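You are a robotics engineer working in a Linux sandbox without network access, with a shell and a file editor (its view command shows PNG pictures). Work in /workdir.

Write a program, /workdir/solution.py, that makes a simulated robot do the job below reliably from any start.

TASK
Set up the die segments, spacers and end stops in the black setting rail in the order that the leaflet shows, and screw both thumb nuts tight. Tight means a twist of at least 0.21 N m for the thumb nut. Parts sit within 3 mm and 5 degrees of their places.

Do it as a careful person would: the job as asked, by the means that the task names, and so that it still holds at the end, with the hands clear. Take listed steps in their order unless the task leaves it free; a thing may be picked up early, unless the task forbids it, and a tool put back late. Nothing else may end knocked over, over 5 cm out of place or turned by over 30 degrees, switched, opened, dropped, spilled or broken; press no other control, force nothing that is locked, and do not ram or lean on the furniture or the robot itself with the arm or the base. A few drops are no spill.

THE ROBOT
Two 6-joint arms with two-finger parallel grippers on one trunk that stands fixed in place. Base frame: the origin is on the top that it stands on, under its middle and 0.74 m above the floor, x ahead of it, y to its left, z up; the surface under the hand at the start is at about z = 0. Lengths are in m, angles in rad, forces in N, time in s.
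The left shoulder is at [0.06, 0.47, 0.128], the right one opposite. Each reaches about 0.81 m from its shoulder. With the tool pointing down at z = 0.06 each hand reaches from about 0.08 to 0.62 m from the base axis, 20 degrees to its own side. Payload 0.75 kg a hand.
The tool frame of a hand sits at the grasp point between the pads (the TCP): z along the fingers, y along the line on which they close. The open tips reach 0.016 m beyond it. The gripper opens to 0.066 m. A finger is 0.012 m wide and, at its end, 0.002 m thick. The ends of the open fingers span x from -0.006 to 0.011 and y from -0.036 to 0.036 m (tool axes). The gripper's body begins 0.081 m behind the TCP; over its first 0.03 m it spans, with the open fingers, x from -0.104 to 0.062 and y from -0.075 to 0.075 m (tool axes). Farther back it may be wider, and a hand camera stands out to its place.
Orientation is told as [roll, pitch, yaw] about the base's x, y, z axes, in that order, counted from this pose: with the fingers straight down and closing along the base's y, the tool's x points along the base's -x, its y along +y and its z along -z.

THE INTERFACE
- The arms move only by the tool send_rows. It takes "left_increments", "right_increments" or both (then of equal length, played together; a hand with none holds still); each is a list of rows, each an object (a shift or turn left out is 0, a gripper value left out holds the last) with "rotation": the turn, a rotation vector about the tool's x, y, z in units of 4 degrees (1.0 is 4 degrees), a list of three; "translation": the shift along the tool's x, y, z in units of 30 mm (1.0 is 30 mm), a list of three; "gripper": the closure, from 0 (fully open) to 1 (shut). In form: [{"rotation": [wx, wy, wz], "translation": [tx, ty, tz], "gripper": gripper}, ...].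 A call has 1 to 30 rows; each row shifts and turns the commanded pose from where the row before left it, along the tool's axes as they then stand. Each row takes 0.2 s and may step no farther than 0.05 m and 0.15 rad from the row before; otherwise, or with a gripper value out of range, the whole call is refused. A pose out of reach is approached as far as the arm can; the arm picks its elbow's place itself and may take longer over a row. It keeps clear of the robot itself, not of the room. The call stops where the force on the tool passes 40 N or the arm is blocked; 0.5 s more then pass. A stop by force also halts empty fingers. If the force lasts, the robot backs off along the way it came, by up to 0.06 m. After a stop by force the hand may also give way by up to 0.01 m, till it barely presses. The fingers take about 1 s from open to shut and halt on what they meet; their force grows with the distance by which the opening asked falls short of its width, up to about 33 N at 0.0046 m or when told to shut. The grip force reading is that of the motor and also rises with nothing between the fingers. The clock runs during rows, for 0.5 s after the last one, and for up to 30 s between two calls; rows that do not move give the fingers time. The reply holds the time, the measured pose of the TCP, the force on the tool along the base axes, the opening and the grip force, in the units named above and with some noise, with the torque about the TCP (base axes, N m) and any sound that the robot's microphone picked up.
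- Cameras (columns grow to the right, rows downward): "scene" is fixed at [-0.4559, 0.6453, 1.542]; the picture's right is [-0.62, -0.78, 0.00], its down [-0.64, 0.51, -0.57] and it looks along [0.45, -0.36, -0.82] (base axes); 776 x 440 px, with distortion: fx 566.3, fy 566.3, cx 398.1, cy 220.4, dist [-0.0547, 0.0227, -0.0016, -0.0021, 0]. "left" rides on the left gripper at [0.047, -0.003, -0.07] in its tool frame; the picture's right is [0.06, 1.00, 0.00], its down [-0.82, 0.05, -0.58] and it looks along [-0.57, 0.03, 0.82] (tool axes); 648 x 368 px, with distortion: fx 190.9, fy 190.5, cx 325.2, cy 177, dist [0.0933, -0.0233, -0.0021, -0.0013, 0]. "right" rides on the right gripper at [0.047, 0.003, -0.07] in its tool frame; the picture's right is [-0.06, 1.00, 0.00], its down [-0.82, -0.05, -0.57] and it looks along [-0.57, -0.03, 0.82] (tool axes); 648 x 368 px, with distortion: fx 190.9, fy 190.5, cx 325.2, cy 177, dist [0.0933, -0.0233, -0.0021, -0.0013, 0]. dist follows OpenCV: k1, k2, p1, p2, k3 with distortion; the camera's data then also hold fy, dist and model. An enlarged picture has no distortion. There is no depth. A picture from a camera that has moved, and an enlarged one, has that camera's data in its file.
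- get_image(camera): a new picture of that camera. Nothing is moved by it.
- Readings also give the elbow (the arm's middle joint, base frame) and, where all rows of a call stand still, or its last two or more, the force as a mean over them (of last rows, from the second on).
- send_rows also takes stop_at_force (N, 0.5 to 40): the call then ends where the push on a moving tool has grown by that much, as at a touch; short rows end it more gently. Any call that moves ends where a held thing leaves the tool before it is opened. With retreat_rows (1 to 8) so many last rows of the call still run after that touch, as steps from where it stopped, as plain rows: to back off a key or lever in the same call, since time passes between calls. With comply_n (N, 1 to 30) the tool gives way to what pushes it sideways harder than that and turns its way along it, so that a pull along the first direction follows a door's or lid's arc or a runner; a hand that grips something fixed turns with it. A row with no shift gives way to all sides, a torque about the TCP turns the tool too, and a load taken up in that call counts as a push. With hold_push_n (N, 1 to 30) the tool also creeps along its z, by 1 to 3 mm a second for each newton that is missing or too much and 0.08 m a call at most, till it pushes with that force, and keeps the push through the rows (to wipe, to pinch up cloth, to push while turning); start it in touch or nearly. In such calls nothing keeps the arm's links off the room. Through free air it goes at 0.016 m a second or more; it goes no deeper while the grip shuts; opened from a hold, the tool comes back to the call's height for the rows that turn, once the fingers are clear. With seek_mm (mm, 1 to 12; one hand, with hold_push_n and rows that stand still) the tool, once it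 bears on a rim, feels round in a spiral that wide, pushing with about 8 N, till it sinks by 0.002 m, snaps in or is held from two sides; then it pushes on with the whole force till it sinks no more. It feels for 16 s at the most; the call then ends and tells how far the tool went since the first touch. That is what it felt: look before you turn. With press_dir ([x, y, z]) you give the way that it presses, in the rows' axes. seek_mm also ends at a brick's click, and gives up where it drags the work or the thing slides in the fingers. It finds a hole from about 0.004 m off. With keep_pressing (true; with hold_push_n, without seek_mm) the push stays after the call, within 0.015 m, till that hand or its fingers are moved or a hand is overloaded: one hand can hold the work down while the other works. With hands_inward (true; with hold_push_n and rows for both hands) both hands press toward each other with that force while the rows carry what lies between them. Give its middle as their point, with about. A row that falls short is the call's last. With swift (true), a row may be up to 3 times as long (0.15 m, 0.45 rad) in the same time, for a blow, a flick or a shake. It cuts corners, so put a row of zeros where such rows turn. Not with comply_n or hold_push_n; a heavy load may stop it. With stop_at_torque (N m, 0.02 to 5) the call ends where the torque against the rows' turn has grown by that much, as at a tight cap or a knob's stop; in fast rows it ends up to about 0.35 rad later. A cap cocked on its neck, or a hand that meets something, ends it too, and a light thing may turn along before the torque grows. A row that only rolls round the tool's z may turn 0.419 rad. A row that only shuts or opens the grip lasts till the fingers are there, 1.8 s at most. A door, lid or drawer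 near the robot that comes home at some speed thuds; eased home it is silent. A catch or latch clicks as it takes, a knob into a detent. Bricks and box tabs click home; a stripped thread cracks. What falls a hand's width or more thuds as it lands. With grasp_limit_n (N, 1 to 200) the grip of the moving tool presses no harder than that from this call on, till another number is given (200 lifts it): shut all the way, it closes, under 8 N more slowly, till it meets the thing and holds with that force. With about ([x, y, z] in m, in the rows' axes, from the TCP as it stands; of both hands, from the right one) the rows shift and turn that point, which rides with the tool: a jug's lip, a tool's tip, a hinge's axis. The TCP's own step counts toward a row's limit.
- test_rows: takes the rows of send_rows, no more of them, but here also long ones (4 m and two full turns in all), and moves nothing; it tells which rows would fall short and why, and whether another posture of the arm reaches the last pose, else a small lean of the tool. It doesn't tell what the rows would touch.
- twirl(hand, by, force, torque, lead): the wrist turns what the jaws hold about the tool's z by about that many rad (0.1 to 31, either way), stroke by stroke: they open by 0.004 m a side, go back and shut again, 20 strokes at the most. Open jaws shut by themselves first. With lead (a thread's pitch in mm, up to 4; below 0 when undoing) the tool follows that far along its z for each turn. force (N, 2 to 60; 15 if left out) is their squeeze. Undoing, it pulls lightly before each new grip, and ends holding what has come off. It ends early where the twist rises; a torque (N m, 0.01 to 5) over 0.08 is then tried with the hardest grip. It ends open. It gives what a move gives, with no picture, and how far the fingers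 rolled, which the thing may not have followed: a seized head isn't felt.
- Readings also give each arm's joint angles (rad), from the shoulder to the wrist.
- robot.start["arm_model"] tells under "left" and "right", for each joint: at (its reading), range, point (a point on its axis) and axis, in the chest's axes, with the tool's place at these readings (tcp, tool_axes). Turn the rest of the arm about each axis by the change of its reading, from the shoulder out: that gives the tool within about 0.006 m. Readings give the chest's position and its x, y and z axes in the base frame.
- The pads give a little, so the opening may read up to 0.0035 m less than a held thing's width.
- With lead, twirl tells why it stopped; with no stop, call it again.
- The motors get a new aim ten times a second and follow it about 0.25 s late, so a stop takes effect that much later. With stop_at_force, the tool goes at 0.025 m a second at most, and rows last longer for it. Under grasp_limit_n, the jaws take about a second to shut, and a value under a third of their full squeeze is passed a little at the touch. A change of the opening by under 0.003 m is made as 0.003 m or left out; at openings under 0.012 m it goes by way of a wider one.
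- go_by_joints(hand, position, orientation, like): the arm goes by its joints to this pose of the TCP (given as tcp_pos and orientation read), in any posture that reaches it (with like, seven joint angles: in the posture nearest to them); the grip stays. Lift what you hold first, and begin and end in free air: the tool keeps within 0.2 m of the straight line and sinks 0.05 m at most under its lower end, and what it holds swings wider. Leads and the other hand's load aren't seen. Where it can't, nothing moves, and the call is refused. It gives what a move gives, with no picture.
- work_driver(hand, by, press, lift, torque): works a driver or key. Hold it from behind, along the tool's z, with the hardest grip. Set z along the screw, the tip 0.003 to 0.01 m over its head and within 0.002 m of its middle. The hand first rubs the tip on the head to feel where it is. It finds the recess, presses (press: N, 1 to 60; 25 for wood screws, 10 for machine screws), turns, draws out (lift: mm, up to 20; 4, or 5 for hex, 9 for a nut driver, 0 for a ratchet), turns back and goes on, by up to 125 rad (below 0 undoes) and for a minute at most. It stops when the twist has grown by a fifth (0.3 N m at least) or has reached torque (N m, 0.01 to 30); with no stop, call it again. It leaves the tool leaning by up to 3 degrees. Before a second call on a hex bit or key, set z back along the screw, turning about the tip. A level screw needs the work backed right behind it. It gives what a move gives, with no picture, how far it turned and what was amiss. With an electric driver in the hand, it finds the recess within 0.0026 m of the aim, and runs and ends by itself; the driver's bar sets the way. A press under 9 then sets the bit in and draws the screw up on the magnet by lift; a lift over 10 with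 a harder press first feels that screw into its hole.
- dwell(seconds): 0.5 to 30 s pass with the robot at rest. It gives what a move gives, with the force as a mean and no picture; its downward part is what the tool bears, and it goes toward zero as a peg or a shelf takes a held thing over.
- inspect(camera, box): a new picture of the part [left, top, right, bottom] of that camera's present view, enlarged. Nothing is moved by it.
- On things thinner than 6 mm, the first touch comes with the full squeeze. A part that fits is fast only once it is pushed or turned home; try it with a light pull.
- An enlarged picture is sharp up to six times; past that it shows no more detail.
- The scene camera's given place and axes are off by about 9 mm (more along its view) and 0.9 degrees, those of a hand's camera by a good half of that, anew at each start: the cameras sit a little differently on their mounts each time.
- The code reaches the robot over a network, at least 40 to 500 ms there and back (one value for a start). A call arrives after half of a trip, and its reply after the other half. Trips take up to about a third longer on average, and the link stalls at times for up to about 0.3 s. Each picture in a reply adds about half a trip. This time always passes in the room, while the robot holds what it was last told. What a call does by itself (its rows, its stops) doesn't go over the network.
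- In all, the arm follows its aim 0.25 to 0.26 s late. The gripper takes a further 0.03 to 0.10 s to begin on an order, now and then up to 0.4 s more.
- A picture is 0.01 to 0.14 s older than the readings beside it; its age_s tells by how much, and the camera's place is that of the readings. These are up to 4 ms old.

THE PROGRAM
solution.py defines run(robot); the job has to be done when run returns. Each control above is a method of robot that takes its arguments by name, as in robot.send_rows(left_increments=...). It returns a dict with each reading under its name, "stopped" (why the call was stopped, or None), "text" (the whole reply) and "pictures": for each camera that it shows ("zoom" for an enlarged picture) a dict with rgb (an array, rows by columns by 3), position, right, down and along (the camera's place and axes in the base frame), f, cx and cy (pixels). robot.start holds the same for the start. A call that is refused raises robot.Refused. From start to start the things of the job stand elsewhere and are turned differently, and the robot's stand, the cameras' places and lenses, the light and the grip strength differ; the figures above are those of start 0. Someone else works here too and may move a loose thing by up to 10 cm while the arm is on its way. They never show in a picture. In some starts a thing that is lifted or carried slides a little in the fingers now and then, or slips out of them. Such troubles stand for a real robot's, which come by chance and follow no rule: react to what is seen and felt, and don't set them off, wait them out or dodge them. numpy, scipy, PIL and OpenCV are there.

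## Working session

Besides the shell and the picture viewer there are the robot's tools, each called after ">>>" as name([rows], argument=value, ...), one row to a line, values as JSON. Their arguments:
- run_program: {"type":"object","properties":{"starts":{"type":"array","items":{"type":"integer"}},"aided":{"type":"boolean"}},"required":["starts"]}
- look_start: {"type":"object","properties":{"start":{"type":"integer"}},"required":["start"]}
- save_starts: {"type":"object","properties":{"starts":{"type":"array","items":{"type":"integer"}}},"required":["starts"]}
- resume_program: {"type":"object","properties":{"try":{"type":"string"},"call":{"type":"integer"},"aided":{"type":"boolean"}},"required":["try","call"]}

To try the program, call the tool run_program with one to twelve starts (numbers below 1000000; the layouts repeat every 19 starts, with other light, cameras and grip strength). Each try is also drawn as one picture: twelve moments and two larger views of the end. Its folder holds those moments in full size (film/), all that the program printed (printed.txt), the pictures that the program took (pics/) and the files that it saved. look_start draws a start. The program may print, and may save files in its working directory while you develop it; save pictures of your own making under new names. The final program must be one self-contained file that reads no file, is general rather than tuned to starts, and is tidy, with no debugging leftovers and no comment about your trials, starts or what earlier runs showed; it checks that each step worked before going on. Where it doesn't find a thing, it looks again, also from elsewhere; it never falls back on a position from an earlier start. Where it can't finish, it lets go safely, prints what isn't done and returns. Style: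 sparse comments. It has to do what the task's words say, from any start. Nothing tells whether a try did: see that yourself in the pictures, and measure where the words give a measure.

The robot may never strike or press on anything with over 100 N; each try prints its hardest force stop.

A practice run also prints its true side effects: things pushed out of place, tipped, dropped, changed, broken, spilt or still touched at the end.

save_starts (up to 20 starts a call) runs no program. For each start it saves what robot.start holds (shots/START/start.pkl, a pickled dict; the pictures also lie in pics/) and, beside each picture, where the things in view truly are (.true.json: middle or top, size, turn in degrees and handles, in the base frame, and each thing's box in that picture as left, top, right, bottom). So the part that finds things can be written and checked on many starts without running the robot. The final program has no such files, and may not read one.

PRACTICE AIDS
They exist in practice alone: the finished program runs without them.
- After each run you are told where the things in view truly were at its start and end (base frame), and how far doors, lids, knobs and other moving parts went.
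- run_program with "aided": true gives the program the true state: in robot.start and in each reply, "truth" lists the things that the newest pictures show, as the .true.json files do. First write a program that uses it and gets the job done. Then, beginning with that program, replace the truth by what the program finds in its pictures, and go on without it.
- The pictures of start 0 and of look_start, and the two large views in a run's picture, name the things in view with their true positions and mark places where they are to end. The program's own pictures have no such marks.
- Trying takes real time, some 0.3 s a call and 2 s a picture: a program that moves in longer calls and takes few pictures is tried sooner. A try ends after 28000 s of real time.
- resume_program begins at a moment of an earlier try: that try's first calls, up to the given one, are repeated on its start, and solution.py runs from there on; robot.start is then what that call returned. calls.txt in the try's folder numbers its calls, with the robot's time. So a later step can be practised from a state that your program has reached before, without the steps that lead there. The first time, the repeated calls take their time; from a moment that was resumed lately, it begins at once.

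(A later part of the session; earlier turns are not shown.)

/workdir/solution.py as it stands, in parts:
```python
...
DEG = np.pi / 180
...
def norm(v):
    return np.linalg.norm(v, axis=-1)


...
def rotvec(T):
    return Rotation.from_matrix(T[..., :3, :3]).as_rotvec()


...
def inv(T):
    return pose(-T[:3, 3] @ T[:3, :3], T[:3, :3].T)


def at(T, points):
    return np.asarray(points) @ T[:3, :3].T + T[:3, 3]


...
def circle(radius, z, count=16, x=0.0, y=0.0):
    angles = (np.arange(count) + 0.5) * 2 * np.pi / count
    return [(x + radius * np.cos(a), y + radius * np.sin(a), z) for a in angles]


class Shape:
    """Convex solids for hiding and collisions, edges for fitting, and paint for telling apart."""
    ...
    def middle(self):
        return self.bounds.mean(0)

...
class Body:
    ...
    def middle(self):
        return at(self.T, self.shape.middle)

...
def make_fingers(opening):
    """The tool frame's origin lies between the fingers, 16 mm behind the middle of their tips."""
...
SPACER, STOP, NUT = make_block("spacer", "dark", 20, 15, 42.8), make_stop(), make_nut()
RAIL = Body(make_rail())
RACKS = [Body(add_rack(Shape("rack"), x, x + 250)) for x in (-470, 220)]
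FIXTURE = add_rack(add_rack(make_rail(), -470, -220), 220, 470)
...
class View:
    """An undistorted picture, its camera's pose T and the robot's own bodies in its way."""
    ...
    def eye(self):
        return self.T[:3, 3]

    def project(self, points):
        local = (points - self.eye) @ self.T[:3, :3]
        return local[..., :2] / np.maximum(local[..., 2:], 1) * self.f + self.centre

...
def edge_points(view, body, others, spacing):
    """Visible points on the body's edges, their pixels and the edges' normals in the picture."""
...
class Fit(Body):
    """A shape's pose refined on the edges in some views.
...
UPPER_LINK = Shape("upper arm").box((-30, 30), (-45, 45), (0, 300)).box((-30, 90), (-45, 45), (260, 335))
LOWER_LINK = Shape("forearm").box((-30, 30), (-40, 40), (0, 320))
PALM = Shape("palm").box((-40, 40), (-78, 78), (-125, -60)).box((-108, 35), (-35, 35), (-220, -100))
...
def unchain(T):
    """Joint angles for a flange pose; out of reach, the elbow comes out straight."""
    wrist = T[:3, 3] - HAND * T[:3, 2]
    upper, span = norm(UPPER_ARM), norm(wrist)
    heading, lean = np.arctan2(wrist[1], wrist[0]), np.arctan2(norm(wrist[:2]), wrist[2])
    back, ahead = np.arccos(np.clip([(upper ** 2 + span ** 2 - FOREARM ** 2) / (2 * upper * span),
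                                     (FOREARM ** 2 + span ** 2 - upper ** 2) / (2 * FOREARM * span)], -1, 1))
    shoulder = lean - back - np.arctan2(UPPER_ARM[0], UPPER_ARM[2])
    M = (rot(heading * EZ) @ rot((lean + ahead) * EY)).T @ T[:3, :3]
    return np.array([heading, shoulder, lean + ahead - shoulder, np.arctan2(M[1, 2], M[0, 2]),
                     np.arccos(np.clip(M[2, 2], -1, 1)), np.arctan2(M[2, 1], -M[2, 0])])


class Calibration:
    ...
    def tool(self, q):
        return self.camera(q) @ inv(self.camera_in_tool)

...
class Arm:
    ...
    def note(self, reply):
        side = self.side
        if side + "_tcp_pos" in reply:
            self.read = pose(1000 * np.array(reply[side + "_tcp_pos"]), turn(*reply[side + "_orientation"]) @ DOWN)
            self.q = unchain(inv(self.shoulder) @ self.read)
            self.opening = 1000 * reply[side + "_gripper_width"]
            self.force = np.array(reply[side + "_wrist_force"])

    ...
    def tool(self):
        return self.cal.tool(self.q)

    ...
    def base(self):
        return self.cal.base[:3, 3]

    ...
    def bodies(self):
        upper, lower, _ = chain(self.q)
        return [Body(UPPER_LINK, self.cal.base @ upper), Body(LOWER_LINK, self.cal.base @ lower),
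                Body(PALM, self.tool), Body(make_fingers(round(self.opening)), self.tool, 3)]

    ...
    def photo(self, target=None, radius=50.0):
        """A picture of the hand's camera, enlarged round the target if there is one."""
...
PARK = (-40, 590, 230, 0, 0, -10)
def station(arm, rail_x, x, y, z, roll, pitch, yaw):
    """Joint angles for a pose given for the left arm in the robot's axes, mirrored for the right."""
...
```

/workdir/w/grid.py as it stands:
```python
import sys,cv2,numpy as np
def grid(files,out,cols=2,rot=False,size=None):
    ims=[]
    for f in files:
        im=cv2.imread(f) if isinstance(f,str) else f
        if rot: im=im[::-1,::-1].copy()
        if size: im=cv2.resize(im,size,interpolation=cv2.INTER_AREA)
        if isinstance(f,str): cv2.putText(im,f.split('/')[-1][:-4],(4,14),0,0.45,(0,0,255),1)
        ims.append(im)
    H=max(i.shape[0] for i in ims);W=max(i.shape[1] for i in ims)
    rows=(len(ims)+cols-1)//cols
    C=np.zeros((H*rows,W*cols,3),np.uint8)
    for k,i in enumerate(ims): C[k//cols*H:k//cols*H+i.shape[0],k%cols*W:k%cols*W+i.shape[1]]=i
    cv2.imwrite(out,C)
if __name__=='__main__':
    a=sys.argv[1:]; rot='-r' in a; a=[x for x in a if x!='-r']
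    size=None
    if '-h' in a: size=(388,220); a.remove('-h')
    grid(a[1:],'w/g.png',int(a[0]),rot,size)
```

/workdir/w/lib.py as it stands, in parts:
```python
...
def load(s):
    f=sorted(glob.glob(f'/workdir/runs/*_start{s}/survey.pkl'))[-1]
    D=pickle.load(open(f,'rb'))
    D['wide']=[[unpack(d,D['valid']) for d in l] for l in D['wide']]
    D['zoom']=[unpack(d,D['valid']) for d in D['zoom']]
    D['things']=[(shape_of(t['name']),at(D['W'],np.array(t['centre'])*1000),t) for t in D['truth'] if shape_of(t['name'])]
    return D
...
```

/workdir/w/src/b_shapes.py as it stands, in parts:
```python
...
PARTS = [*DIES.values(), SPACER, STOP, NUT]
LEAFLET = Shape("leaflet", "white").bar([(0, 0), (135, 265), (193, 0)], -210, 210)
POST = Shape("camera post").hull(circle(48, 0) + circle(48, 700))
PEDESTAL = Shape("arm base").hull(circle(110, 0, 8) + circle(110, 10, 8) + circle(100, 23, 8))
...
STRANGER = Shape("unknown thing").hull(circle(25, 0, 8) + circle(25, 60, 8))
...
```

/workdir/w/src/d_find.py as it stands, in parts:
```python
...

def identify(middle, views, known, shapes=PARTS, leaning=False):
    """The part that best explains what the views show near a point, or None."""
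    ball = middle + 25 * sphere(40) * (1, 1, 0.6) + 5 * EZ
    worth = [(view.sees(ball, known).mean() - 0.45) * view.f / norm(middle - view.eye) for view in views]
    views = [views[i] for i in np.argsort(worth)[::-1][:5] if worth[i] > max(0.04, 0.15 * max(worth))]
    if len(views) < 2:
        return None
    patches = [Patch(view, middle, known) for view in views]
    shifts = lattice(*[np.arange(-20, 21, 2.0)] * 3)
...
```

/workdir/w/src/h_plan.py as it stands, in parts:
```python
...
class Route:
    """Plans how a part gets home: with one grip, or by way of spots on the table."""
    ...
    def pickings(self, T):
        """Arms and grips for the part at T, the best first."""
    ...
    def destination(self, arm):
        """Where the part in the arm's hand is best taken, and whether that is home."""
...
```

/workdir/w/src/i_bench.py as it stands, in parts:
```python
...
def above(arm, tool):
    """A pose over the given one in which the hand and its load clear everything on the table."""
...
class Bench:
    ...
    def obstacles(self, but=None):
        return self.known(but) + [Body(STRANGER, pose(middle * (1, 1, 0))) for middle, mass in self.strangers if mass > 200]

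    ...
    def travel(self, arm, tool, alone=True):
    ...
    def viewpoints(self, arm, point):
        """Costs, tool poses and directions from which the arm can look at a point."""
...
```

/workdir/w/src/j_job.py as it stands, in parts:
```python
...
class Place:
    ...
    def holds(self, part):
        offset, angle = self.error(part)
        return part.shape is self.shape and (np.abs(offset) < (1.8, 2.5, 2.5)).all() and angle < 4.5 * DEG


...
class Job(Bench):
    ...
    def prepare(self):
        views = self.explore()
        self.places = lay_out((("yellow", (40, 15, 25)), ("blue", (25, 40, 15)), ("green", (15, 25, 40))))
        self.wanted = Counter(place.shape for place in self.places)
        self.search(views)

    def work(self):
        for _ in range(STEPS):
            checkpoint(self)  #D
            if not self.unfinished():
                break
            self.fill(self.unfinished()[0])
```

```bash
cd /workdir && cat > w/dev.py <<'E'


# ================================================================ development only
import pickle, time, traceback, os
np.set_printoptions(suppress=True,linewidth=200,precision=1,legacy='1.25')
DEV=dict(n=0,t=0.,f=None,t0=time.time(),on=False)
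def log(*a):
    s=f"{DEV['n']:4} {DEV['t']:5.0f} "+' '.join(f'{x:.2f}' if isinstance(x,float) else ' '.join(str(x).split()).replace('[ ','[').replace(' ]',']') if not isinstance(x,str) else x for x in a)
    if DEV['on']:
        with open('log.txt','a') as f: f.write(s+'\n')
    else: print(s)
class _P(pickle.Pickler):
    def persistent_id(s,o):
        if isinstance(o,Shape):
            if o.name=='fingers': return ('f',float(np.round(2*(o.corners[0][0,1]+.15),3)))
            return ('s',_shapes().index(o))
        if o is DEV.get('robot',s): return ('r',)
        if isinstance(o,type) and globals().get(o.__name__) is o and o.__module__==Shape.__module__: return ('c',o.__name__)
class _U(pickle.Unpickler):
    def persistent_load(s,p):
        return {'f':lambda:make_fingers(p[1]),'s':lambda:_shapes()[p[1]],'r':lambda:DEV.get('robot'),'c':lambda:globals()[p[1]]}[p[0]]()
def _shapes(): return PARTS+[RAIL.shape,RACKS[0].shape,RACKS[1].shape,LEAFLET,POST,PEDESTAL,STRANGER,UPPER_LINK,LOWER_LINK,PALM,FIXTURE]
def dump(o,f):
    with open(f,'wb') as h: _P(h).dump(o)
def undump(f): return _U(open(f,'rb')).load()
def log_call(arm,control,args,r):
    DEV['n']+=1; DEV['t']=r.get('time',DEV['t'])
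    if r.get('stopped') or 'out of reach' in r['text']: log('  STOP',control,r['stopped'],r['text'][:200].replace('\n',' | '))
    for l in r['text'].split('\n'):
        if 'sound' in l.lower() or 'heard' in l.lower(): log('  SOUND',l)
    if r.get('truth'): DEV['truth']=r['truth']
    with open('calls.log','a') as f: f.write(f"{DEV['n']} {DEV['t']} {arm.side} {control} {np.round(arm.tool[:3,3],2).tolist()} q {np.round(arm.q,4).tolist()} c {np.round(unchain(inv(arm.shoulder)@arm.command),4).tolist()} w {arm.opening:.1f} {r.get(arm.side+'_gripper_force')} F {arm.force.tolist()}\n")
def log_view(arm,v):
    v.n=DEV['n']; DEV['W']=arm.cal.base@inv(arm.shoulder); d=dict(v.__dict__); d['rgb']=cv2.imencode('.jpg',v.rgb,[cv2.IMWRITE_JPEG_QUALITY,99,cv2.IMWRITE_JPEG_SAMPLING_FACTOR,cv2.IMWRITE_JPEG_SAMPLING_FACTOR_444])[1]
    d['valid']=None if v.valid is None else np.packbits(v.valid); d['tool']=arm.cal.tool(v.q); d['held']=arm.held; d['side']=arm.side
    dump(d,f'v{v.n:04}.pk')
def load_view(f):
    v=View.__new__(View); v.__dict__=undump(f); v.rgb=cv2.imdecode(v.rgb,1)
    if v.valid is not None: v.valid=np.unpackbits(v.valid).reshape(v.rgb.shape[:2]).astype(bool)
    return v
def overlay(v,bodies,others=(),gamma=.65):
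    im=(255*(v.rgb[...,::-1]/255.)**gamma).astype(np.uint8).copy()
    for b,col in zip(bodies,((0,255,255),(255,0,255),(255,255,0))):
        for u in edge_points(v,b,others,5)[1]: cv2.circle(im,(int(round(u[0])),int(round(u[1]))),int(v.valid is None and b is bodies[0]),col,-1)
    return im[::-1,::-1]
def log_fit(kind,fit,guess,views,others,tool=np.eye(4)):
    R=tool[:3,:3]
    log('   ',kind,fit.shape.name[:9],'n',fit.count,'sup',float(fit.support),'moved',(fit.middle-guess.middle)@R,rotvec(fit.T@inv(guess.T))@R/DEG,'at',fit.middle)
    if DEV['on']:
        cv2.imwrite(f'o{views[0].n:04}_{kind}.jpg',overlay(views[0],[fit],others))
        dump(dict(fit=Body(fit.shape,fit.T),guess=Body(guess.shape,guess.T),others=[Body(b.shape,b.T) for b in others],views=[v.n for v in views]),f'f{views[0].n:04}_{kind}.pk')
def log_identify(m,views,best,leaning):
    if best is None: return log('    identify none',m,leaning)
    riv=max([g.merit for g in best.fits if g.shape is not best.shape or norm(g.middle-best.middle)>3],default=0); del best.fits
    log('    identify',best.shape.name[:9],best.middle,'up',best.T[:3,2],'sup',float(best.support),'paint',float(best.paint),'merit',int(best.merit),'rival',float(riv/best.merit),leaning)
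def log_rail(job,arm):
    v=arm.photo(); o=job.parts+[Body(arm.held.shape,arm.tool@arm.held.T,1)]; p=(arm.tool@arm.held.T)[:3,3]
    f=Fit(RAIL.shape,np.eye(4),[v],o,[2]*3+[.01]*3,(3,1.5,.8),p)
    log('    rail n',f.count,'sup',float(f.support),at(f.T,p)-p,rotvec(f.T)/DEG); cv2.imwrite(f'o{v.n:04}_rail.jpg',overlay(v,[f],o))
def checkpoint(job):
    dump(job,f"c{DEV['n']:04}.pk"); log('CHECKPOINT real',int(time.time()-DEV['t0']),'cpu',int(time.process_time()))
def run(robot):
    DEV.update(robot=robot,on=True); cv2.setNumThreads(1)
    try:
        if RESUME:
            job=undump(RESUME); DEV['n']=int(RESUME[-7:-3])
            for a in job.arms: a.note(robot.start)
        else:
            job=Job(robot); job.prepare()
        job.work()
    except Exception:
        log(traceback.format_exc())
    print('\n'*3000)
E
cat > w/mk.sh <<'E'
#!/bin/bash
# usage: mk.sh [steps] [resume checkpoint]
cd /workdir; cat w/src/*.py w/dev.py > solution.py
echo "STEPS=${1:-60}" >> solution.py
if [ -n "$2" ]; then echo "RESUME='/workdir/$2'" >> solution.py; else echo "RESUME=None" >> solution.py; fi
[ -f w/extra.py ] && cat w/extra.py >> solution.py
python3 -c "import solution"
E
chmod +x w/mk.sh; cat >> w/lib.py <<'E'
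exec(compile(open('/workdir/w/dev.py').read(),'/workdir/w/dev.py','exec'))
E
cat > w/p1.py <<'E'
exec(open('w/lib.py').read())
class R: pass
for s in map(int,sys.argv[1:]):
    D=load(s); r=R(); r.start=pickle.load(open(f'shots/{s}/start.pkl','rb')); job=Job(r)
    views=D['wide'][0][:11]+D['wide'][1][:11]
    for a,c in zip(job.arms,D['cal']): a.cal.__dict__=c; a.swing=lambda *a,**k:None; a.register=lambda v:None; a.q=a.park=station(a,340,*PARK)
    calibrate=lambda a: D['wide'][a.side=='right'][:11]
    def lr(p):
        print('look',p,[(np.sort(job.viewpoints(a,p)[0])[[0,5,20]]) for a in job.arms]); return [v for v in D['zoom'] if norm(v.project(p)-v.size/2)<150]+[v for l in D['wide'] for v in l[11:] if norm(v.project(p)-(325,140))<50]
    job.look_round=lr
    t0=time.time(); job.prepare(); print(time.time()-t0)
    for pl in job.places:
        loose=[p for p in job.parts if p.shape is pl.shape and not any(o.holds(p) for o in job.places)]
        if not loose: print('missing'); continue
        p=min(loose,key=lambda p:p.middle[0]); t0=time.time(); print(p.shape.name,p.middle,end=' ')
        rt=Route(job.arms,p.shape,pl.T,job.obstacles(p))
        for k in range(4):
            a,g=next(rt.pickings(p.T),(None,None))
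            if a is None: print('NO GRIP'); break
            a.held=Body(p.shape,inv(g)); above(a,p.T@g); p.T,home=rt.destination(a); job.travel.__func__; a.held=None
            if home: break
            print('     via',p.T[:3,3],p.T[:3,2],round(time.time()-t0,1))
        p.T=pl.T
E
export OMP_NUM_THREADS=1 OPENBLAS_NUM_THREADS=1; (python3 -u w/p1.py 0 > w/o1 2>&1 &  python3 -u w/p1.py 16 > w/o2 2>&1; wait); grep -v "identify.*sup 0.[5-9]" w/o1 w/o2 -h | cut -c1-220
```

```text
   0     0     identify blue 25 m [219.2 -7.5 33.9] up [-0.9 -0.5 -0.1] sup 0.26 paint 0.68 merit 3759 rival 0.81 False
   0     0     identify green 40  [84.9 83.3 17.4] up [0.4 0.9 -0.] sup 0.31 paint 0.53 merit -95232 rival 1.04 False
   0     0     identify blue 25 m [219.2 -7.5 33.9] up [-0.9 -0.5 -0.1] sup 0.25 paint 0.68 merit 3700 rival 0.82 False
   0     0     identify blue 25 m [218.6 -6.1 33.6] up [-0.9 -0.5 -0.1] sup 0.31 paint 0.79 merit 6202 rival 0.81 False
   0     0     identify none [-186.2 164.1 27.6] False
   0     0     identify none [-273.7 169.5 48.] False
   0     0   stock 17 missing ['blue 25 mm die segment'] strangers [(array([207.7, -11. , 30.4]), 1315.913792747197), (array([236.8, 4.7, 26.9]), 142.17733538515296), (array([-186.2, 164.1, 27.6]), 126.0735019082035), (a
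look [207.7 -11.   30.4] [array([0.9, 1.8, inf]), array([0.1, 0.2, 0.3])]
   0     0     identify blue 25 m [221. -9.2 37.5] up [-0.9 -0.4 -0.1] sup 0.18 paint 0.70 merit 1837 rival 0.73 False
   0     0     identify blue 25 m [220.2 -6.4 27.] up [-0.9 -0.3 -0.] sup 0.15 paint 0.68 merit 894 rival 0.65 False
   0     0     identify blue 25 m [221. -9.2 37.5] up [-0.9 -0.4 -0.1] sup 0.18 paint 0.70 merit 1837 rival 0.73 False
   0     0     identify blue 25 m [220.2 -6.4 27.] up [-0.9 -0.3 -0.] sup 0.15 paint 0.68 merit 894 rival 0.65 False
   0     0     identify none [-186.2 164.1 27.6] False
   0     0     identify none [-273.7 169.5 48.] False
   0     0     identify blue 15 m [267.7 -7.1 36.9] up [1. -0.1 -0.] sup 0.15 paint 0.17 merit -3610 rival 1.05 False
   0     0     identify yellow 60 [-294. -6.4 31.1] up [0. 0. -1.] sup 0.19 paint -0.17 merit -6227 rival 1.05 False
   0     0   stock 17 missing ['blue 25 mm die segment'] strangers [(array([206.8, -11.8, 31.]), 1765.3070474420633), (array([237.7, 4.2, 28.]), 183.24899261316398), (array([-186.2, 164.1, 27.6]), 126.0735019082035), (ar
   0     0   stock 18 missing [] strangers [(array([-186.2, 164.1, 27.6]), 126.0735019082035), (array([-273.7, 169.5, 48.]), 91.92563312642305), (array([250.2, 7.4, 30.8]), 65.47875225866181), (array([-283.9, 10.3, 30.1]
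67.96896052360535
end stop [-442.   -42.4   47.1]    0     0   picking left cost 0.38 0.74 grip z [0. 0. -1.] y [0. 1. 0.]
thumb nut [-153.6 -227.1    9.4]    0     0   picking left cost 0.57 1.15 grip z [0. 0. -1.] y [0. 1. 0.]
yellow 40 mm die segment [ 70.7 -87.3  31.1]    0     0   picking right cost 0.71 2.55 grip z [-0.3 0. -0.9] y [0. 1. 0.]
yellow 15 mm die segment [-378.7  -42.6   43.7]    0     0   picking left cost 0.37 1.37 grip z [0. 0. -1.] y [0. 1. 0.]
yellow 25 mm die segment [-276.1  -95.2   30.7]    0     0   picking left cost 0.35 1.08 grip z [0. 0. -1.] y [0. 1. 0.]
spacer [-413.2  -96.1   22. ]    0     0   picking left cost 0.36 1.30 grip z [0. 0. -1.] y [0. 1. 0.]
blue 25 mm die segment [212.   -8.2  27.5]    0     0   picking right cost 3.93 8.67 grip z [0. 0.3 -0.9] y [-1. 0. 0.]
   0     0   destination inf 4.74
     via [ -60.  -213.8    0. ] [0. 0. 1.] 1.4
   0     0   picking right cost 0.58 1.56 grip z [-0.2 0. -1.] y [0. 1. 0.]
blue 40 mm die segment [-104.   -75.1   30.8]    0     0   picking left cost 0.48 1.83 grip z [-0.2 0. -1.] y [0. 1. 0.]
blue 15 mm die segment [-400.9   42.6   43.5]    0     0   picking left cost 0.86 2.76 grip z [0.3 -0. -0.9] y [-0. -1. 0.]
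spacer [275.  102.8  20.6]    0     0   picking right cost 0.36 1.15 grip z [0. 0. -1.] y [0. 1. 0.]
green 15 mm die segment [379.4 -42.7  43.1]    0     0   picking right cost 0.38 1.69 grip z [0. 0. -1.] y [-0. -1. 0.]
green 25 mm die segment [   7.8 -155.1   30.7]    0     0   picking right cost 0.35 1.15 grip z [0. 0. -1.] y [0. 1. 0.]
green 40 mm die segment [83.3 86.9 12.2]    0     0   picking right cost 0.54 10.47 grip z [-0. -1. 0.] y [1. -0. 0.]
   0     0   destination inf 9.93
     via [ 170.4 -169.    13.5] [-0.9  0.5 -0. ] 1.7
   0     0   picking right cost 1.61 6.94 grip z [-0. -0.8 -0.6] y [1. -0. 0.]
   0     0   destination inf 5.33
     via [ 144.  -153.8    0. ] [0. 0. 1.] 1.7
   0     0   picking right cost 0.36 0.92 grip z [0. 0. -1.] y [0. 1. 0.]
end stop [442.1 -42.2  47. ]    0     0   picking right cost 0.39 0.90 grip z [0. 0. -1.] y [-0. -1. 0.]
thumb nut [178.4 154.9   8.7]    0     0   picking right cost 0.64 1.21 grip z [0. 0. -1.] y [-1. 0. 0.]
   0     0     identify none [-135.5 188.4 47.3] False
   0     0   stock 18 missing [] strangers [(array([-135.5, 188.4, 47.3]), 89.59059681728637), (array([302.9, -7.9, 31.7]), 62.36601249372225), (array([360.4, -9.3, 27.5]), 53.76628282836949), (array([-53.6, 173.8, 27.4]
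36.98864722251892
end stop [-442.2  -42.3   47.3]    0     0   picking left cost 0.38 0.73 grip z [0. 0. -1.] y [0. 1. 0.]
thumb nut [ -30.6 -118.2    9.3]    0     0   picking left cost 0.57 1.15 grip z [0. 0. -1.] y [0. 1. 0.]
yellow 40 mm die segment [-415.2  121.3   30.7]    0     0   picking left cost 0.36 0.80 grip z [0. 0. -1.] y [0. 1. 0.]
yellow 15 mm die segment [-378.7  -42.4   43.8]    0     0   picking left cost 0.36 1.35 grip z [0. 0. -1.] y [0. 1. 0.]
yellow 25 mm die segment [-181.1   69.9   31. ]    0     0   picking left cost 0.38 1.11 grip z [0. 0. -1.] y [0. 1. 0.]
spacer [-518.3    3.2   21.9]    0     0   picking left cost 0.35 1.15 grip z [0. 0. -1.] y [0. 1. 0.]
blue 25 mm die segment [169.1 112.4  30.4]    0     0   picking right cost 0.37 1.23 grip z [0. 0. -1.] y [0. 1. 0.]
blue 40 mm die segment [-100.4  107.9   30.7]    0     0   picking left cost 0.37 1.12 grip z [0. 0. -1.] y [0. 1. 0.]
blue 15 mm die segment [-400.9   42.9   43.5]    0     0   picking left cost 0.59 1.87 grip z [0.2 0. -1.] y [0. 1. 0.]
spacer [ 330.  -164.5   21.7]    0     0   picking right cost 0.74 1.69 grip z [-0.2 0. -1.] y [0. 1. 0.]
green 15 mm die segment [378.5 -42.9  43.9]    0     0   picking right cost 0.38 1.69 grip z [0. 0. -1.] y [0. 1. 0.]
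green 25 mm die segment [ 437.8 -113.4   53.6]    0     0   picking right cost 0.95 5.57 grip z [-0. -0.5 -0.9] y [-1. 0. 0.]
   0     0   destination inf 4.62
     via [ 252. -141.    0.] [0. 0. 1.] 1.9
   0     0   picking right cost 0.38 1.18 grip z [0. 0. -1.] y [-0. -1. 0.]
green 40 mm die segment [105.8 124.4  30.5]    0     0   picking right cost 0.37 0.94 grip z [0. 0. -1.] y [0. 1. 0.]
end stop [441.7 -42.5  47.3]    0     0   picking right cost 0.39 0.91 grip z [0. 0. -1.] y [0. 1. 0.]
thumb nut [533.3 -59.4   8.9]    0     0   picking right cost 0.62 1.20 grip z [0. 0. -1.] y [-0.5 0.9 0.]
```

```bash
cd /workdir && w/mk.sh 4; (sleep 100; top -bn1 | head -12 > w/top.txt) > /dev/null 2>&1 &
```

```text
(no output)
```

>>> run_program(starts=[1,2], aided=true)

```text
start 1: the program ran to its end; ended at 170 s after 87 calls; force stops 0; side effects: none; picture: runs/009_start1/film.png
truly, at the start (base frame, m): end stop middle [0.268, 0.412, 0.047], turned -90.0 degrees; long yellow die segment middle [0.211, 0.398, 0.031], turned 29.0 degrees; short yellow die segment middle [0.267, 0.349, 0.044], turned -90.0 degrees; middle yellow die segment middle [0.265, 0.496, 0.031], turned 149.0 degrees; spacer block middle [0.222, 0.236, 0.022], turned 170.0 degrees; middle blue die segment middle [0.186, 0.003, 0.031], turned -140.0 degrees; long blue die segment middle [0.166, 0.294, 0.031], turned 131.0 degrees; short blue die segment middle [0.352, 0.371, 0.044], turned -90.0 degrees; spacer block middle [0.197, -0.24, 0.022], turned 53.0 degrees; short green die segment middle [0.267, -0.408, 0.044], turned -90.0 degrees; middle green die segment middle [0.191, -0.422, 0.031], turned -86.0 degrees; long green die segment middle [0.391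, -0.194, 0.031], turned -168.0 degrees; end stop middle [0.268, -0.472, 0.047], turned -90.0 degrees; thumb nut middle [0.169, -0.129, 0.009], turned -138.0 degrees; thumb nut middle [0.253, -0.029, 0.009], turned 178.0 degrees; longest yellow die segment middle [0.352, 0.302, 0.044], turned -90.0 degrees
truly, at the end (base frame, m): end stop middle [0.31, 0.131, 0.047], turned 90.0 degrees; long yellow die segment middle [0.211, 0.398, 0.031], turned 29.0 degrees; short yellow die segment middle [0.267, 0.349, 0.044], turned -90.0 degrees; middle yellow die segment middle [0.265, 0.496, 0.031], turned 149.0 degrees; spacer block middle [0.222, 0.236, 0.022], turned 170.0 degrees; middle blue die segment middle [0.186, 0.003, 0.031], turned -140.0 degrees; long blue die segment middle [0.166, 0.294, 0.031], turned 131.0 degrees; short blue die segment middle [0.352, 0.371, 0.044], turned -90.0 degrees; spacer block middle [0.197, -0.24, 0.022], turned 53.0 degrees; short green die segment middle [0.267, -0.408, 0.044], turned -90.0 degrees; middle green die segment middle [0.191, -0.422, 0.031], turned -86.0 degrees; long green die segment middle [0.391, -0.194, 0.031], turned -168.0 degrees; end stop middle [0.268, -0.472, 0.047], turned -90.0 degrees; thumb nut middle [0.169, -0.129, 0.009], turned -138.0 degrees; thumb nut middle [0.225, 0.016, 0.009], turned 173.0 degrees; longest green die segment middle [0.353, -0.46, 0.044], turned -90.0 degrees

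start 2: the program ran to its end; ended at 320 s after 114 calls; force stops 0; side effects: none; picture: runs/009_start2/film.png
truly, at the start (base frame, m): end stop middle [0.318, 0.412, 0.047], turned -90.0 degrees; long yellow die segment middle [0.26, -0.081, 0.031], turned 30.0 degrees; short yellow die segment middle [0.317, 0.349, 0.044], turned -90.0 degrees; middle yellow die segment middle [0.438, 0.485, 0.031], turned -32.0 degrees; spacer block middle [0.21, 0.362, 0.022], turned 103.0 degrees; middle blue die segment middle [0.272, -0.03, 0.031], turned 28.0 degrees; long blue die segment middle [0.233, 0.414, 0.031], turned -36.0 degrees; short blue die segment middle [0.402, 0.371, 0.044], turned -90.0 degrees; spacer block middle [0.455, -0.336, 0.022], turned 92.0 degrees; short green die segment middle [0.317, -0.408, 0.044], turned -90.0 degrees; middle green die segment middle [0.325, -0.55, 0.031], turned 13.0 degrees; long green die segment middle [0.239, -0.53, 0.031], turned 141.0 degrees; end stop middle [0.318, -0.472, 0.047], turned -90.0 degrees; thumb nut middle [0.441, 0.029, 0.009], turned 63.0 degrees; thumb nut middle [0.109, -0.009, 0.009], turned -179.0 degrees; longest yellow die segment middle [0.402, 0.302, 0.044], turned -90.0 degrees
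truly, at the end (base frame, m): end stop middle [0.36, 0.13, 0.047], turned -92.0 degrees; long yellow die segment middle [0.26, -0.081, 0.031], turned 30.0 degrees; short yellow die segment middle [0.317, 0.349, 0.044], turned -90.0 degrees; middle yellow die segment middle [0.438, 0.485, 0.031], turned -32.0 degrees; spacer block middle [0.21, 0.362, 0.022], turned 103.0 degrees; middle blue die segment middle [0.272, -0.03, 0.031], turned 28.0 degrees; long blue die segment middle [0.233, 0.414, 0.031], turned -36.0 degrees; spacer block middle [0.455, -0.336, 0.022], turned 92.0 degrees; short green die segment middle [0.317, -0.408, 0.044], turned -90.0 degrees; middle green die segment middle [0.325, -0.55, 0.031], turned 13.0 degrees; long green die segment middle [0.239, -0.53, 0.031], turned 141.0 degrees; end stop middle [0.318, -0.472, 0.047], turned -90.0 degrees; thumb nut middle [0.36, 0.13, 0.089], turned -26.0 degrees; thumb nut middle [0.109, -0.009, 0.009], turned -179.0 degrees; longest yellow die segment middle [0.402, 0.302, 0.044], turned -90.0 degrees; leaflet middle [0.583, 0.034, 0.133], turned -88.0 degrees
```

```bash
cd /workdir && cat w/top.txt | tail -6; for s in 1 2; do grep -v "identify" runs/009_start$s/log.txt | cut -c1-260 | head -90; done
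```

```text
  PID USER      PR  NI    VIRT    RES    SHR S  %CPU  %MEM     TIME+ COMMAND
 2383 agent     20   0  478504 163052  60592 R  99.0   4.0   0:09.55 python3.13
    1 root      10 -10   68032  15544  10076 S   0.0   0.4   0:20.69 process_a+
    2 root      20   0       0      0      0 S   0.0   0.0   0:00.00 kthreadd
    3 root      20   0       0      0      0 S   0.0   0.0   0:00.00 pool_work+
    4 root       0 -20       0      0      0 I   0.0   0.0   0:00.00 kworker/R+
  53    93   stock 18 missing [] strangers [(array([-154.7, 154.8, 52.3]), 69.29820028606198), (array([290.3, 9.2, 29.6]), 79.02906516757), (array([80.4, 144. , 52.6]), 40.83152572503138)]
  53    93 CHECKPOINT real 107 cpu 45
  53    93 FILL end stop [-159.8 0. 20.] from [-442.1 -42.3 47.3] up [0. -0. 1.]
  53    93   picking left cost 0.45 0.79 grip z [0. 0. -1.] y [-0. -1. 0.]
  57   129     refit end stop n 199 sup 0.95 moved [0. -0.4 -0.1] [-0.1 -0.3 0.1] at [-442.1 -42.7 47.2]
  58   130     settle [-0.6 -0.1 -5.9] [-0.8 -0.1 0.1] [7.2 20. 5.2 -5.6 -11.8 8.] [0.8 0.2 3.7]
  59   131     settle [-0.9 0.3 -0.2] [-0.1 -0.1 0.1] [6. 2.1 -1.1 -2.2 0.9 5.3] [0.3 -0.1 4.7]
  60   133     settle [-0.5 -0.4 0.] [-0.1 -0. 0.1] [2.9 -0.5 0.2 -1.5 2.1 2.6] [-0.2 -0.9 4.4]
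  61   134   gripped 25.80 26.00
  63   136     held end stop n 228 sup 0.95 moved [-0.6 0.1 -0.6] [-1. 0.1 -0.1] at [-441.2 -41.5 137.5]
  63   136   to [-159.8 0. 20.] [0. 0. 1.] True
  66   144     held end stop n 207 sup 0.87 moved [-0.2 0.1 -0.2] [-0.2 -0.3 0.2] at [-162.7 3.7 135.1]
  67   144     rail n 303 sup 0.66 [0.4 -0. -0.] [-0.1 0.1 0.1]
  67   144     settle [1.3 -3.5 -15.1] [-0.8 -0.2 0.3] [-0.7 11.1 34.8 -13.6 -39.3 -3.6] [3.5 -4.9 1.5]
  68   146     settle [1. -1.2 1.5] [0. -0.3 -0.2] [-1.9 -4.8 2. -3. -1.9 2.1] [0.4 -1. 1.9]
  69   147     settle [0.5 -0.5 2.6] [-0. -0.3 -0.2] [0.5 -5.1 -1.4 -3.7 2.3 4.4] [6.5 -8.6 -0.4]
  70   148     settle [0.1 0.1 -0.7] [0.1 -0.2 0.3] [-0. -2.1 5.4 0. -7.2 -5.5] [0.7 0.1 -6.2]
  70   148     settle [0.1 0.1 -9.2] [0.1 -0.2 0.3] [-0. 4.2 25.2 -0. -33.2 -5.2] [0.7 0.1 -6.2]
  71   149     settle [1.2 -0.3 0.5] [-0. -0. -0.3] [-2. 2.1 -4.7 -0.5 2.4 3.9] [1.4 -2.3 2.]
  72   152     settle [-1.8 0. -4.5] [-0.1 0.3 -0.4] [1.1 6.2 6.7 2.6 -7. 7.6] [-0.1 -2.9 7.]
  73   153     settle [-1.9 0. -2.3] [-0.1 0.4 -0.1] [1.1 3.4 3.1 3.1 0.1 2.1] [-0.8 -3.5 3.5]
  74   154     settle [-1.6 -0.1 -1.] [-0.1 0.5 -0.1] [-0.2 3.4 -1.6 4.4 6.4 0.1] [2. -6. 2.9]
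  75   154     settle [-1.5 0. -0.9] [0.1 0.2 -0.1] [0.7 -1.2 5.1 3. -2.3 1.8] [-7.8 6.7 -3.1]
  76   155     settle [-1.5 0. -0.7] [0.1 0.3 -0.] [-0. -0.3 3. 4.2 0.5 -1.4] [5. -9.6 -1.1]
  77   156     settle [-1.5 0. -0.6] [0.1 0.4 -0.1] [-0.7 0.8 0.9 5.6 3. -0.8] [5.3 -9.2 -1.9]
  78   157     settle [-1.4 0. -0.6] [-0.1 0.3 -0.1] [1.1 1.1 0.5 1.8 3.5 2.6] [4.3 -8. -0.8]
  82   162     refit end stop n 191 sup 0.92 moved [-2. -0.7 -0.1] [-0.1 -0.1 -0.1] at [-160.3 -0.7 46.8]
  82   162 CHECKPOINT real 144 cpu 46
  82   162 FILL thumb nut [-159.8 0. 74.] from [-0.6 -56.9 9.1] up [0. 0. 1.]
  82   162   picking left cost 0.62 1.18 grip z [0. 0. -1.] y [-0.9 0.5 0.]
  87   169     refit thumb nut n 234 sup 0.00 moved [0. 0. 0.] [0. -0. -0.] at [-0.6 -56.9 9.1]
  87   169 Traceback (most recent call last):
  File "solution.py", line 1732, in run
    job.work()
    ~~~~~~~~^^
  File "solution.py", line 1662, in work
    self.fill(self.unfinished()[0])
    ~~~~~~~~~^^^^^^^^^^^^^^^^^^^^^^
  File "solution.py", line 1638, in fill
    self.pick_up(arm, part, grip)
    ~~~~~~~~~~~~^^^^^^^^^^^^^^^^^
  File "solution.py", line 1535, in pick_up
    self.lose(part)
    ~~~~~~~~~^^^^^^
  File "solution.py", line 1499, in lose
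    raise Failed(f"the {part.shape.name} is not where it was")
<run_path>.Failed: the thumb nut is not where it was

  53    90   stock 18 missing [] strangers [(array([-136.8, 133.1, 29.3]), 76.23821175257514), (array([-215.9, 144.2, 50.7]), 37.347075825355766), (array([396.3, 11.1, 26.4]), 49.8293184402174), (array([-317.4, 11.4, 32.4]), 40.523331441462254), (array([291.5,
  53    90 CHECKPOINT real 106 cpu 50
  53    90 FILL end stop [-159.8 0. 20.] from [-441.1 -42.3 47.4] up [-0. -0. 1.]
  53    90   picking left cost 0.41 0.79 grip z [0. 0. -1.] y [0. 1. 0.]
  57   125     refit end stop n 189 sup 0.90 moved [-0.6 -0.4 -0.] [-0.2 0. 0.3] at [-441.7 -42.7 47.4]
  58   126     settle [-2.7 -1.3 -5.] [-0.6 -0.1 0.7] [11.9 9.1 9.7 -4.2 -8.9 0.7] [1.3 -0.3 3.4]
  59   127     settle [-0.1 -0.6 -1.] [-0.3 0.1 0.2] [-0.1 3.8 -0.1 -0.1 2.3 -2.9] [1. -1.1 3.6]
  60   128     settle [0. -0.5 -0.3] [-0.3 0.1 -0.2] [-0.9 2.3 -1.1 0.5 3.9 1.9] [0.6 0.4 5.1]
  61   130   gripped 25.70 26.00
  63   132     held end stop n 204 sup 0.92 moved [-0.2 0. 0.] [0.1 0.3 0.1] at [-442.8 -42.8 138.8]
  63   132   to [-159.8 0. 20.] [0. 0. 1.] True
  66   137     held end stop n 210 sup 0.90 moved [-0.1 -0. 0.1] [0. 0.2 0.1] at [-162.1 0.5 130.6]
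  67   137     rail n 328 sup 0.63 [-0.1 0.1 0.1] [-0.1 0. 0.]
  67   137     settle [2. -1.8 -9.7] [-0.2 -0.9 0.5] [1.2 -2.6 36.4 -12.5 -44.3 -6.7] [7.7 -10.1 0.5]
  68   138     settle [1.2 -0.3 -0.7] [-0.1 -0.3 -0.1] [0.5 -0.3 2.6 -5.1 -6. 2.4] [6.8 -8.4 0.7]
  69   139     settle [1.5 0.2 3.1] [0.1 -0.2 -0.1] [-0.9 -0.9 -9.1 -1.6 5.9 1.7] [5.8 -8.1 1.3]
  70   140     settle [1.3 0.5 0.9] [0.1 -0.2 -0.1] [-0.1 0.5 -3.8 -1.5 -0.8 1.8] [-1.2 1.8 -5.6]
  71   141     settle [0.1 0.2 -0.4] [0.1 -0.1 -0.1] [-0.1 -0.5 2.2 0.5 -3.5 1.2] [-4.1 4.7 -3.7]
  71   141     settle [0.1 0.2 -8.9] [0.1 -0.1 -0.1] [0.1 4.7 23. 0.6 -29.5 1.2] [-4.1 4.7 -3.7]
  72   142     settle [-0.5 -0.4 -3.] [-0.2 0.3 0.2] [-0.2 5.4 1.9 0.5 -0.7 -3.7] [0. -2.1 2.6]
  73   142     settle [0.1 -0.5 -1.6] [-0.2 0.1 0.1] [-0.2 2.5 1.5 -1.5 -1.4 -1.4] [0. 0.5 1.4]
  74   146     settle [-1.4 -1.6 -5.] [-0.3 0.2 0.] [0.3 4.6 10.3 -1.8 -8.5 0.2] [0.4 -2.5 2.1]
  75   147     settle [-0.5 -0.6 -3.] [-0.3 0.1 0.] [1. 4.5 3.3 -2.7 -3.7 1.7] [2.2 -2.4 2.3]
  76   147     settle [-0.4 -0.6 -2.8] [-0.3 0.1 0.] [0.9 4.5 2.6 -2.7 -2.9 1.6] [1.7 -1.7 2.]
  77   148     settle [-0.3 -0.6 -2.5] [-0.3 0.1 0.] [0.7 4.3 1.7 -2.7 -1.9 1.6] [2.3 -2.1 2.]
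  78   149     settle [-0.2 -0.6 -2.3] [-0.2 0.1 0.] [-0.2 3.3 2.7 -1.1 -3.2 -0.] [1.6 -1.3 2.4]
  79   150     settle [-0.2 -0.6 -2.] [-0.2 0.1 0.] [-0.2 3. 2.3 -1.1 -2.3 0.1] [2.6 -1.3 1.7]
  80   151     settle [-0.1 -0.6 -1.8] [-0.2 0.1 0.] [-0.3 3. 1.6 -1.1 -1.6 -0.] [1.8 -0.5 1.7]
  84   155     refit end stop n 182 sup 0.91 moved [-0.6 -0.7 -0.4] [-0.4 0.2 -0.3] at [-160.3 -0.7 46.5]
  84   155 CHECKPOINT real 140 cpu 51
  84   155 FILL thumb nut [-159.8 0. 74.] from [-59.6 81.1 8.6] up [-0. 0. 1.]
  84   155   picking left cost 1.65 2.22 grip z [0. 0. -1.] y [0.9 0.5 0.]
  89   162     refit thumb nut n 213 sup 0.88 moved [0.1 -0.2 0.3] [0.2 0.1 0.2] at [-59.5 80.9 8.9]
  90   163     settle [-0.4 -1.4 -3.7] [0.3 0.1 0.1] [-3.1 -15. 41.5 4.7 -28.6 -5.1] [1.2 -1.4 2.]
  91   165     settle [1.8 -0.7 4.5] [0.2 -0.3 -0.3] [-2.4 -5.5 -4.5 -1.6 3.9 2.8] [7. -9.4 1.5]
  92   166     settle [1.6 0.2 2.1] [0.4 -0.3 0.] [-1.9 -3.4 -0.3 1.1 -4.5 -2.6] [5.8 -7.8 -1.1]
  93   166     settle [0.2 -0.4 1.8] [0. 0.1 0.1] [-1.5 -0.8 -4.5 1.8 6.1 -3.1] [12.3 -14.1 -1.1]
  94   167     settle [0.1 -0.2 1.6] [-0.2 -0.1 0.1] [1.1 1.3 -7.8 -4.1 8.2 0.3] [11.7 -14.6 -0.3]
  95   168     settle [-0.1 1.4 1.3] [0.2 0. -0.2] [1.1 2.4 -9. 2.4 4.7 3.5] [-6.1 8.2 -1.7]
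  96   170   gripped 28.00 29.50
  98   172     held thumb nut n 194 sup 0.97 moved [2. 0. -1.7] [-0.1 0.9 0.] at [-66.4 76. 120.9]
  98   172   to [-159.8 0. 74.] [0. 0. 1.] True
 101   177     held thumb nut n 192 sup 0.96 moved [-0.1 0. 0.] [-0.2 0.2 0.] at [-159.3 -2. 117.7]
 102   177     rail n 146 sup 0.84 [0.3 -0.3 0.1] [-0. -0.1 -0.]
 102   177     settle [-0.5 1.2 -14.2] [-0.1 -0.2 0.2] [5.1 11.5 30.6 -4.2 -43.1 2.2] [6.1 -9.4 1.2]
 103   179     settle [0.1 -0.3 -6.] [-0.5 0.3 0.] [1.2 12. 2. -3.6 -3.9 1.7] [1. -2.4 2.1]
 104   180     settle [0.2 0.3 -1.9] [-0.1 0.1 0.] [0.1 5.1 -1.4 0.1 -0.4 -0.] [0.5 -1.8 2.9]
 105   181     settle [0.4 0.7 -1.1] [0. 0.2 0.] [-0.2 4.8 -3.9 1.9 1. -0.7] [0.3 -2.3 3.2]
 106   182     settle [0.3 0.5 0.7] [0.1 -0. 0.] [-0. 0. -2.5 1. 0.6 -0.3] [-3. 2.4 1.]
 106   182     settle [0.3 0.5 -4.8] [0.1 -0. 0.] [0.1 4.8 9. 1. -15.7 -0.3] [-3. 2.4 1.]
 107   183     settle [-0.4 -0.5 -0.7] [-0. -0.1 0.1] [0.3 -2.6 6.4 -1.3 -5.2 -0.6] [1.5 -1.7 2.5]
 109   243   twirl [4.1 8.1 3.3] None time: 242.6
left_tcp_pos: [0.3661, 0.1239, 0.0956]
left_orientation: [-0.07, 0.054, 2.743]
left_wrist_force: [-2.6, 3.1, 0.6]
left_mean force: [-3.5, 4.32, 0.04]
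left_moment: [0.13, 0.15, 0.01]
left_gripper_width: 0.066
left_gripper_force: 0.1
left_joint angles: [0.885, 0.4, 0.0, 1.464, -0.091, 1.264, -2.627]
left_elbow: [0.169, 0.3369, 0.381]
right_tcp_pos: [0.3095, -0.5914, 0.2286]
right_orientation: [0.009, 0.005, 0.171]
right_wrist_force: [-0.5, 0.3, -0.2]
right_mean force: [0.03, 0.09, 0.09]
right_moment: [0.04, -0.04, -0.03]
right_gripper_width: 0.066
right_gripper_force: 0.1
right_joint angles: [-0.456, -0.264, 0.0, 1.85, 0.002, 1.566, -0.627]
right_elbow: [0.0421, -0.461, 0.4329]
chest position: [0.0001, -0.0002, 0.128]
chest axes: [[1.0, 0.0, 0.0], [0.0, 1.0, 0.0], [0.0, 0.0, 1.0]]
fingers rolled: 5.48
strokes: 4
 111   318   STOP twirl the twist at the wrist rose to the torque asked for time: 317.7 | left_tcp_pos: [0.3627, 0.1255, 0.0858] | left_orientation: [-0.054, 0.067, 2.997] | left_wrist_force: [-1.1, 1.1, -0.6] | left_mean force: [0.08, -0.16, 0.18] | left_mome
 111   318   twirl [1.5 5. -6.4] the twist at the wrist rose to the torque asked for time: 317.7
left_tcp_pos: [0.3627, 0.1255, 0.0858]
left_orientation: [-0.054, 0.067, 2.997]
left_wrist_force: [-1.1, 1.1, -0.6]
left_mean force: [0.08, -0.16, 0.18]
left_moment: [-0.07, -0.1, 0.0]
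left_gripper_width: 0.066
left_gripper_force: 0.0
left_joint angles: [0.887, 0.4, 0.0, 1.497, -0.089, 1.232, -2.37]
left_elbow: [0.169, 0.3369, 0.381]
right_tcp_pos: [0.3095, -0.5914, 0.2286]
right_orientation: [0.009, 0.005, 0.171]
right_wrist_force: [0.5, 0.2, 0.4]
right_mean force: [-0.14, -0.16, -0.03]
right_moment: [-0.02, 0.01, 0.02]
```

```bash
cd /workdir && grep -v "identify" runs/009_start2/log.txt | cut -c1-260 | tail -n +91 | grep -v "^right\|^chest" | head; tail -9 runs/009_start2/calls.log; cd runs/009_start2; python3 ../../w/grid.py 3 o0057* o0063* o0067* o0089* o0098* o0102* $(ls pics/*zoom.png | tail -3) 2>/dev/null; cd /workdir; D=runs/009_start2; python3 w/grid.py 3 $D/o0057* $D/o0063* $D/o0067* $D/o0089* $D/o0098* $D/o0102* $(ls $D/pics/*zoom.png | tail -3)
```

```text
fingers rolled: 4.555
strokes: 6
stopped: the twist at the wrist rose to the torque asked for
 114   320     refit thumb nut n 221 sup 0.38 moved [0.3 -0.8 0.5] [0.5 -0.2 -1.] at [-159.5 -0.8 83.5]
 114   320 Traceback (most recent call last):
  File "solution.py", line 1732, in run
    job.work()
    ~~~~~~~~^^
  File "solution.py", line 1662, in work
    self.fill(self.unfinished()[0])
106 181.6 left send_rows [-160.84, -0.88, 115.16] q [-0.89, 0.3722, 1.4505, 0.0871, 1.2962, 0.1951] c [-0.8852, 0.381, 1.4492, 0.0849, 1.2933, 0.1955] w 28.0 33.2 F [-3.0, 2.4, 1.0]
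107 182.6 left send_rows [-160.07, 0.16, 111.04] q [-0.8903, 0.3795, 1.4532, 0.0894, 1.2856, 0.1953] c [-0.8843, 0.3857, 1.4653, 0.0852, 1.2754, 0.1963] w 28.0 32.9 F [1.5, -1.7, 2.5]
108 182.6 left inspect [-160.07, 0.16, 111.04] q [-0.8903, 0.3795, 1.4532, 0.0894, 1.2856, 0.1953] c [-0.8843, 0.3857, 1.4653, 0.0852, 1.2754, 0.1963] w 28.0 None F [1.5, -1.7, 2.5]
109 242.6 left twirl [-155.69, 8.41, 98.72] q [-0.8842, 0.3987, 1.4657, 0.0914, 1.2633, 2.6271] c [-0.8843, 0.3857, 1.4653, 0.0852, 1.2754, 0.1963] w 66.0 0.1 F [-2.6, 3.1, 0.6]
110 242.6 left inspect [-155.69, 8.41, 98.72] q [-0.8842, 0.3987, 1.4657, 0.0914, 1.2633, 2.6271] c [-0.8842, 0.3987, 1.4657, 0.0914, 1.2633, 2.6271] w 66.0 None F [-2.6, 3.1, 0.6]
111 317.7 left twirl [-158.33, 5.4, 88.95] q [-0.8868, 0.3991, 1.4992, 0.0902, 1.2317, 2.368] c [-0.8842, 0.3987, 1.4657, 0.0914, 1.2633, 2.6271] w 66.0 0.0 F [-1.1, 1.1, -0.6]
112 319.2 left send_rows [-160.07, 4.37, 121.27] q [-0.886, 0.3636, 1.4429, 0.0885, 1.3254, 2.3752] c [-0.8879, 0.3416, 1.4323, 0.09, 1.3265, 2.3682] w 66.0 0.0 F [-0.7, 1.3, -6.3]
113 320.1 left send_rows [-159.86, 4.59, 121.79] q [-0.8853, 0.3632, 1.4418, 0.087, 1.3254, 2.3774] c [-0.8879, 0.3416, 1.4323, 0.09, 1.3265, 2.3682] w 66.0 0.1 F [-0.2, 1.0, -5.3]
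114 320.1 left inspect [-159.86, 4.59, 121.79] q [-0.8853, 0.3632, 1.4418, 0.087, 1.3254, 2.3774] c [-0.8879, 0.3416, 1.4323, 0.09, 1.3265, 2.3682] w 66.0 None F [-0.2, 1.0, -5.3]
```

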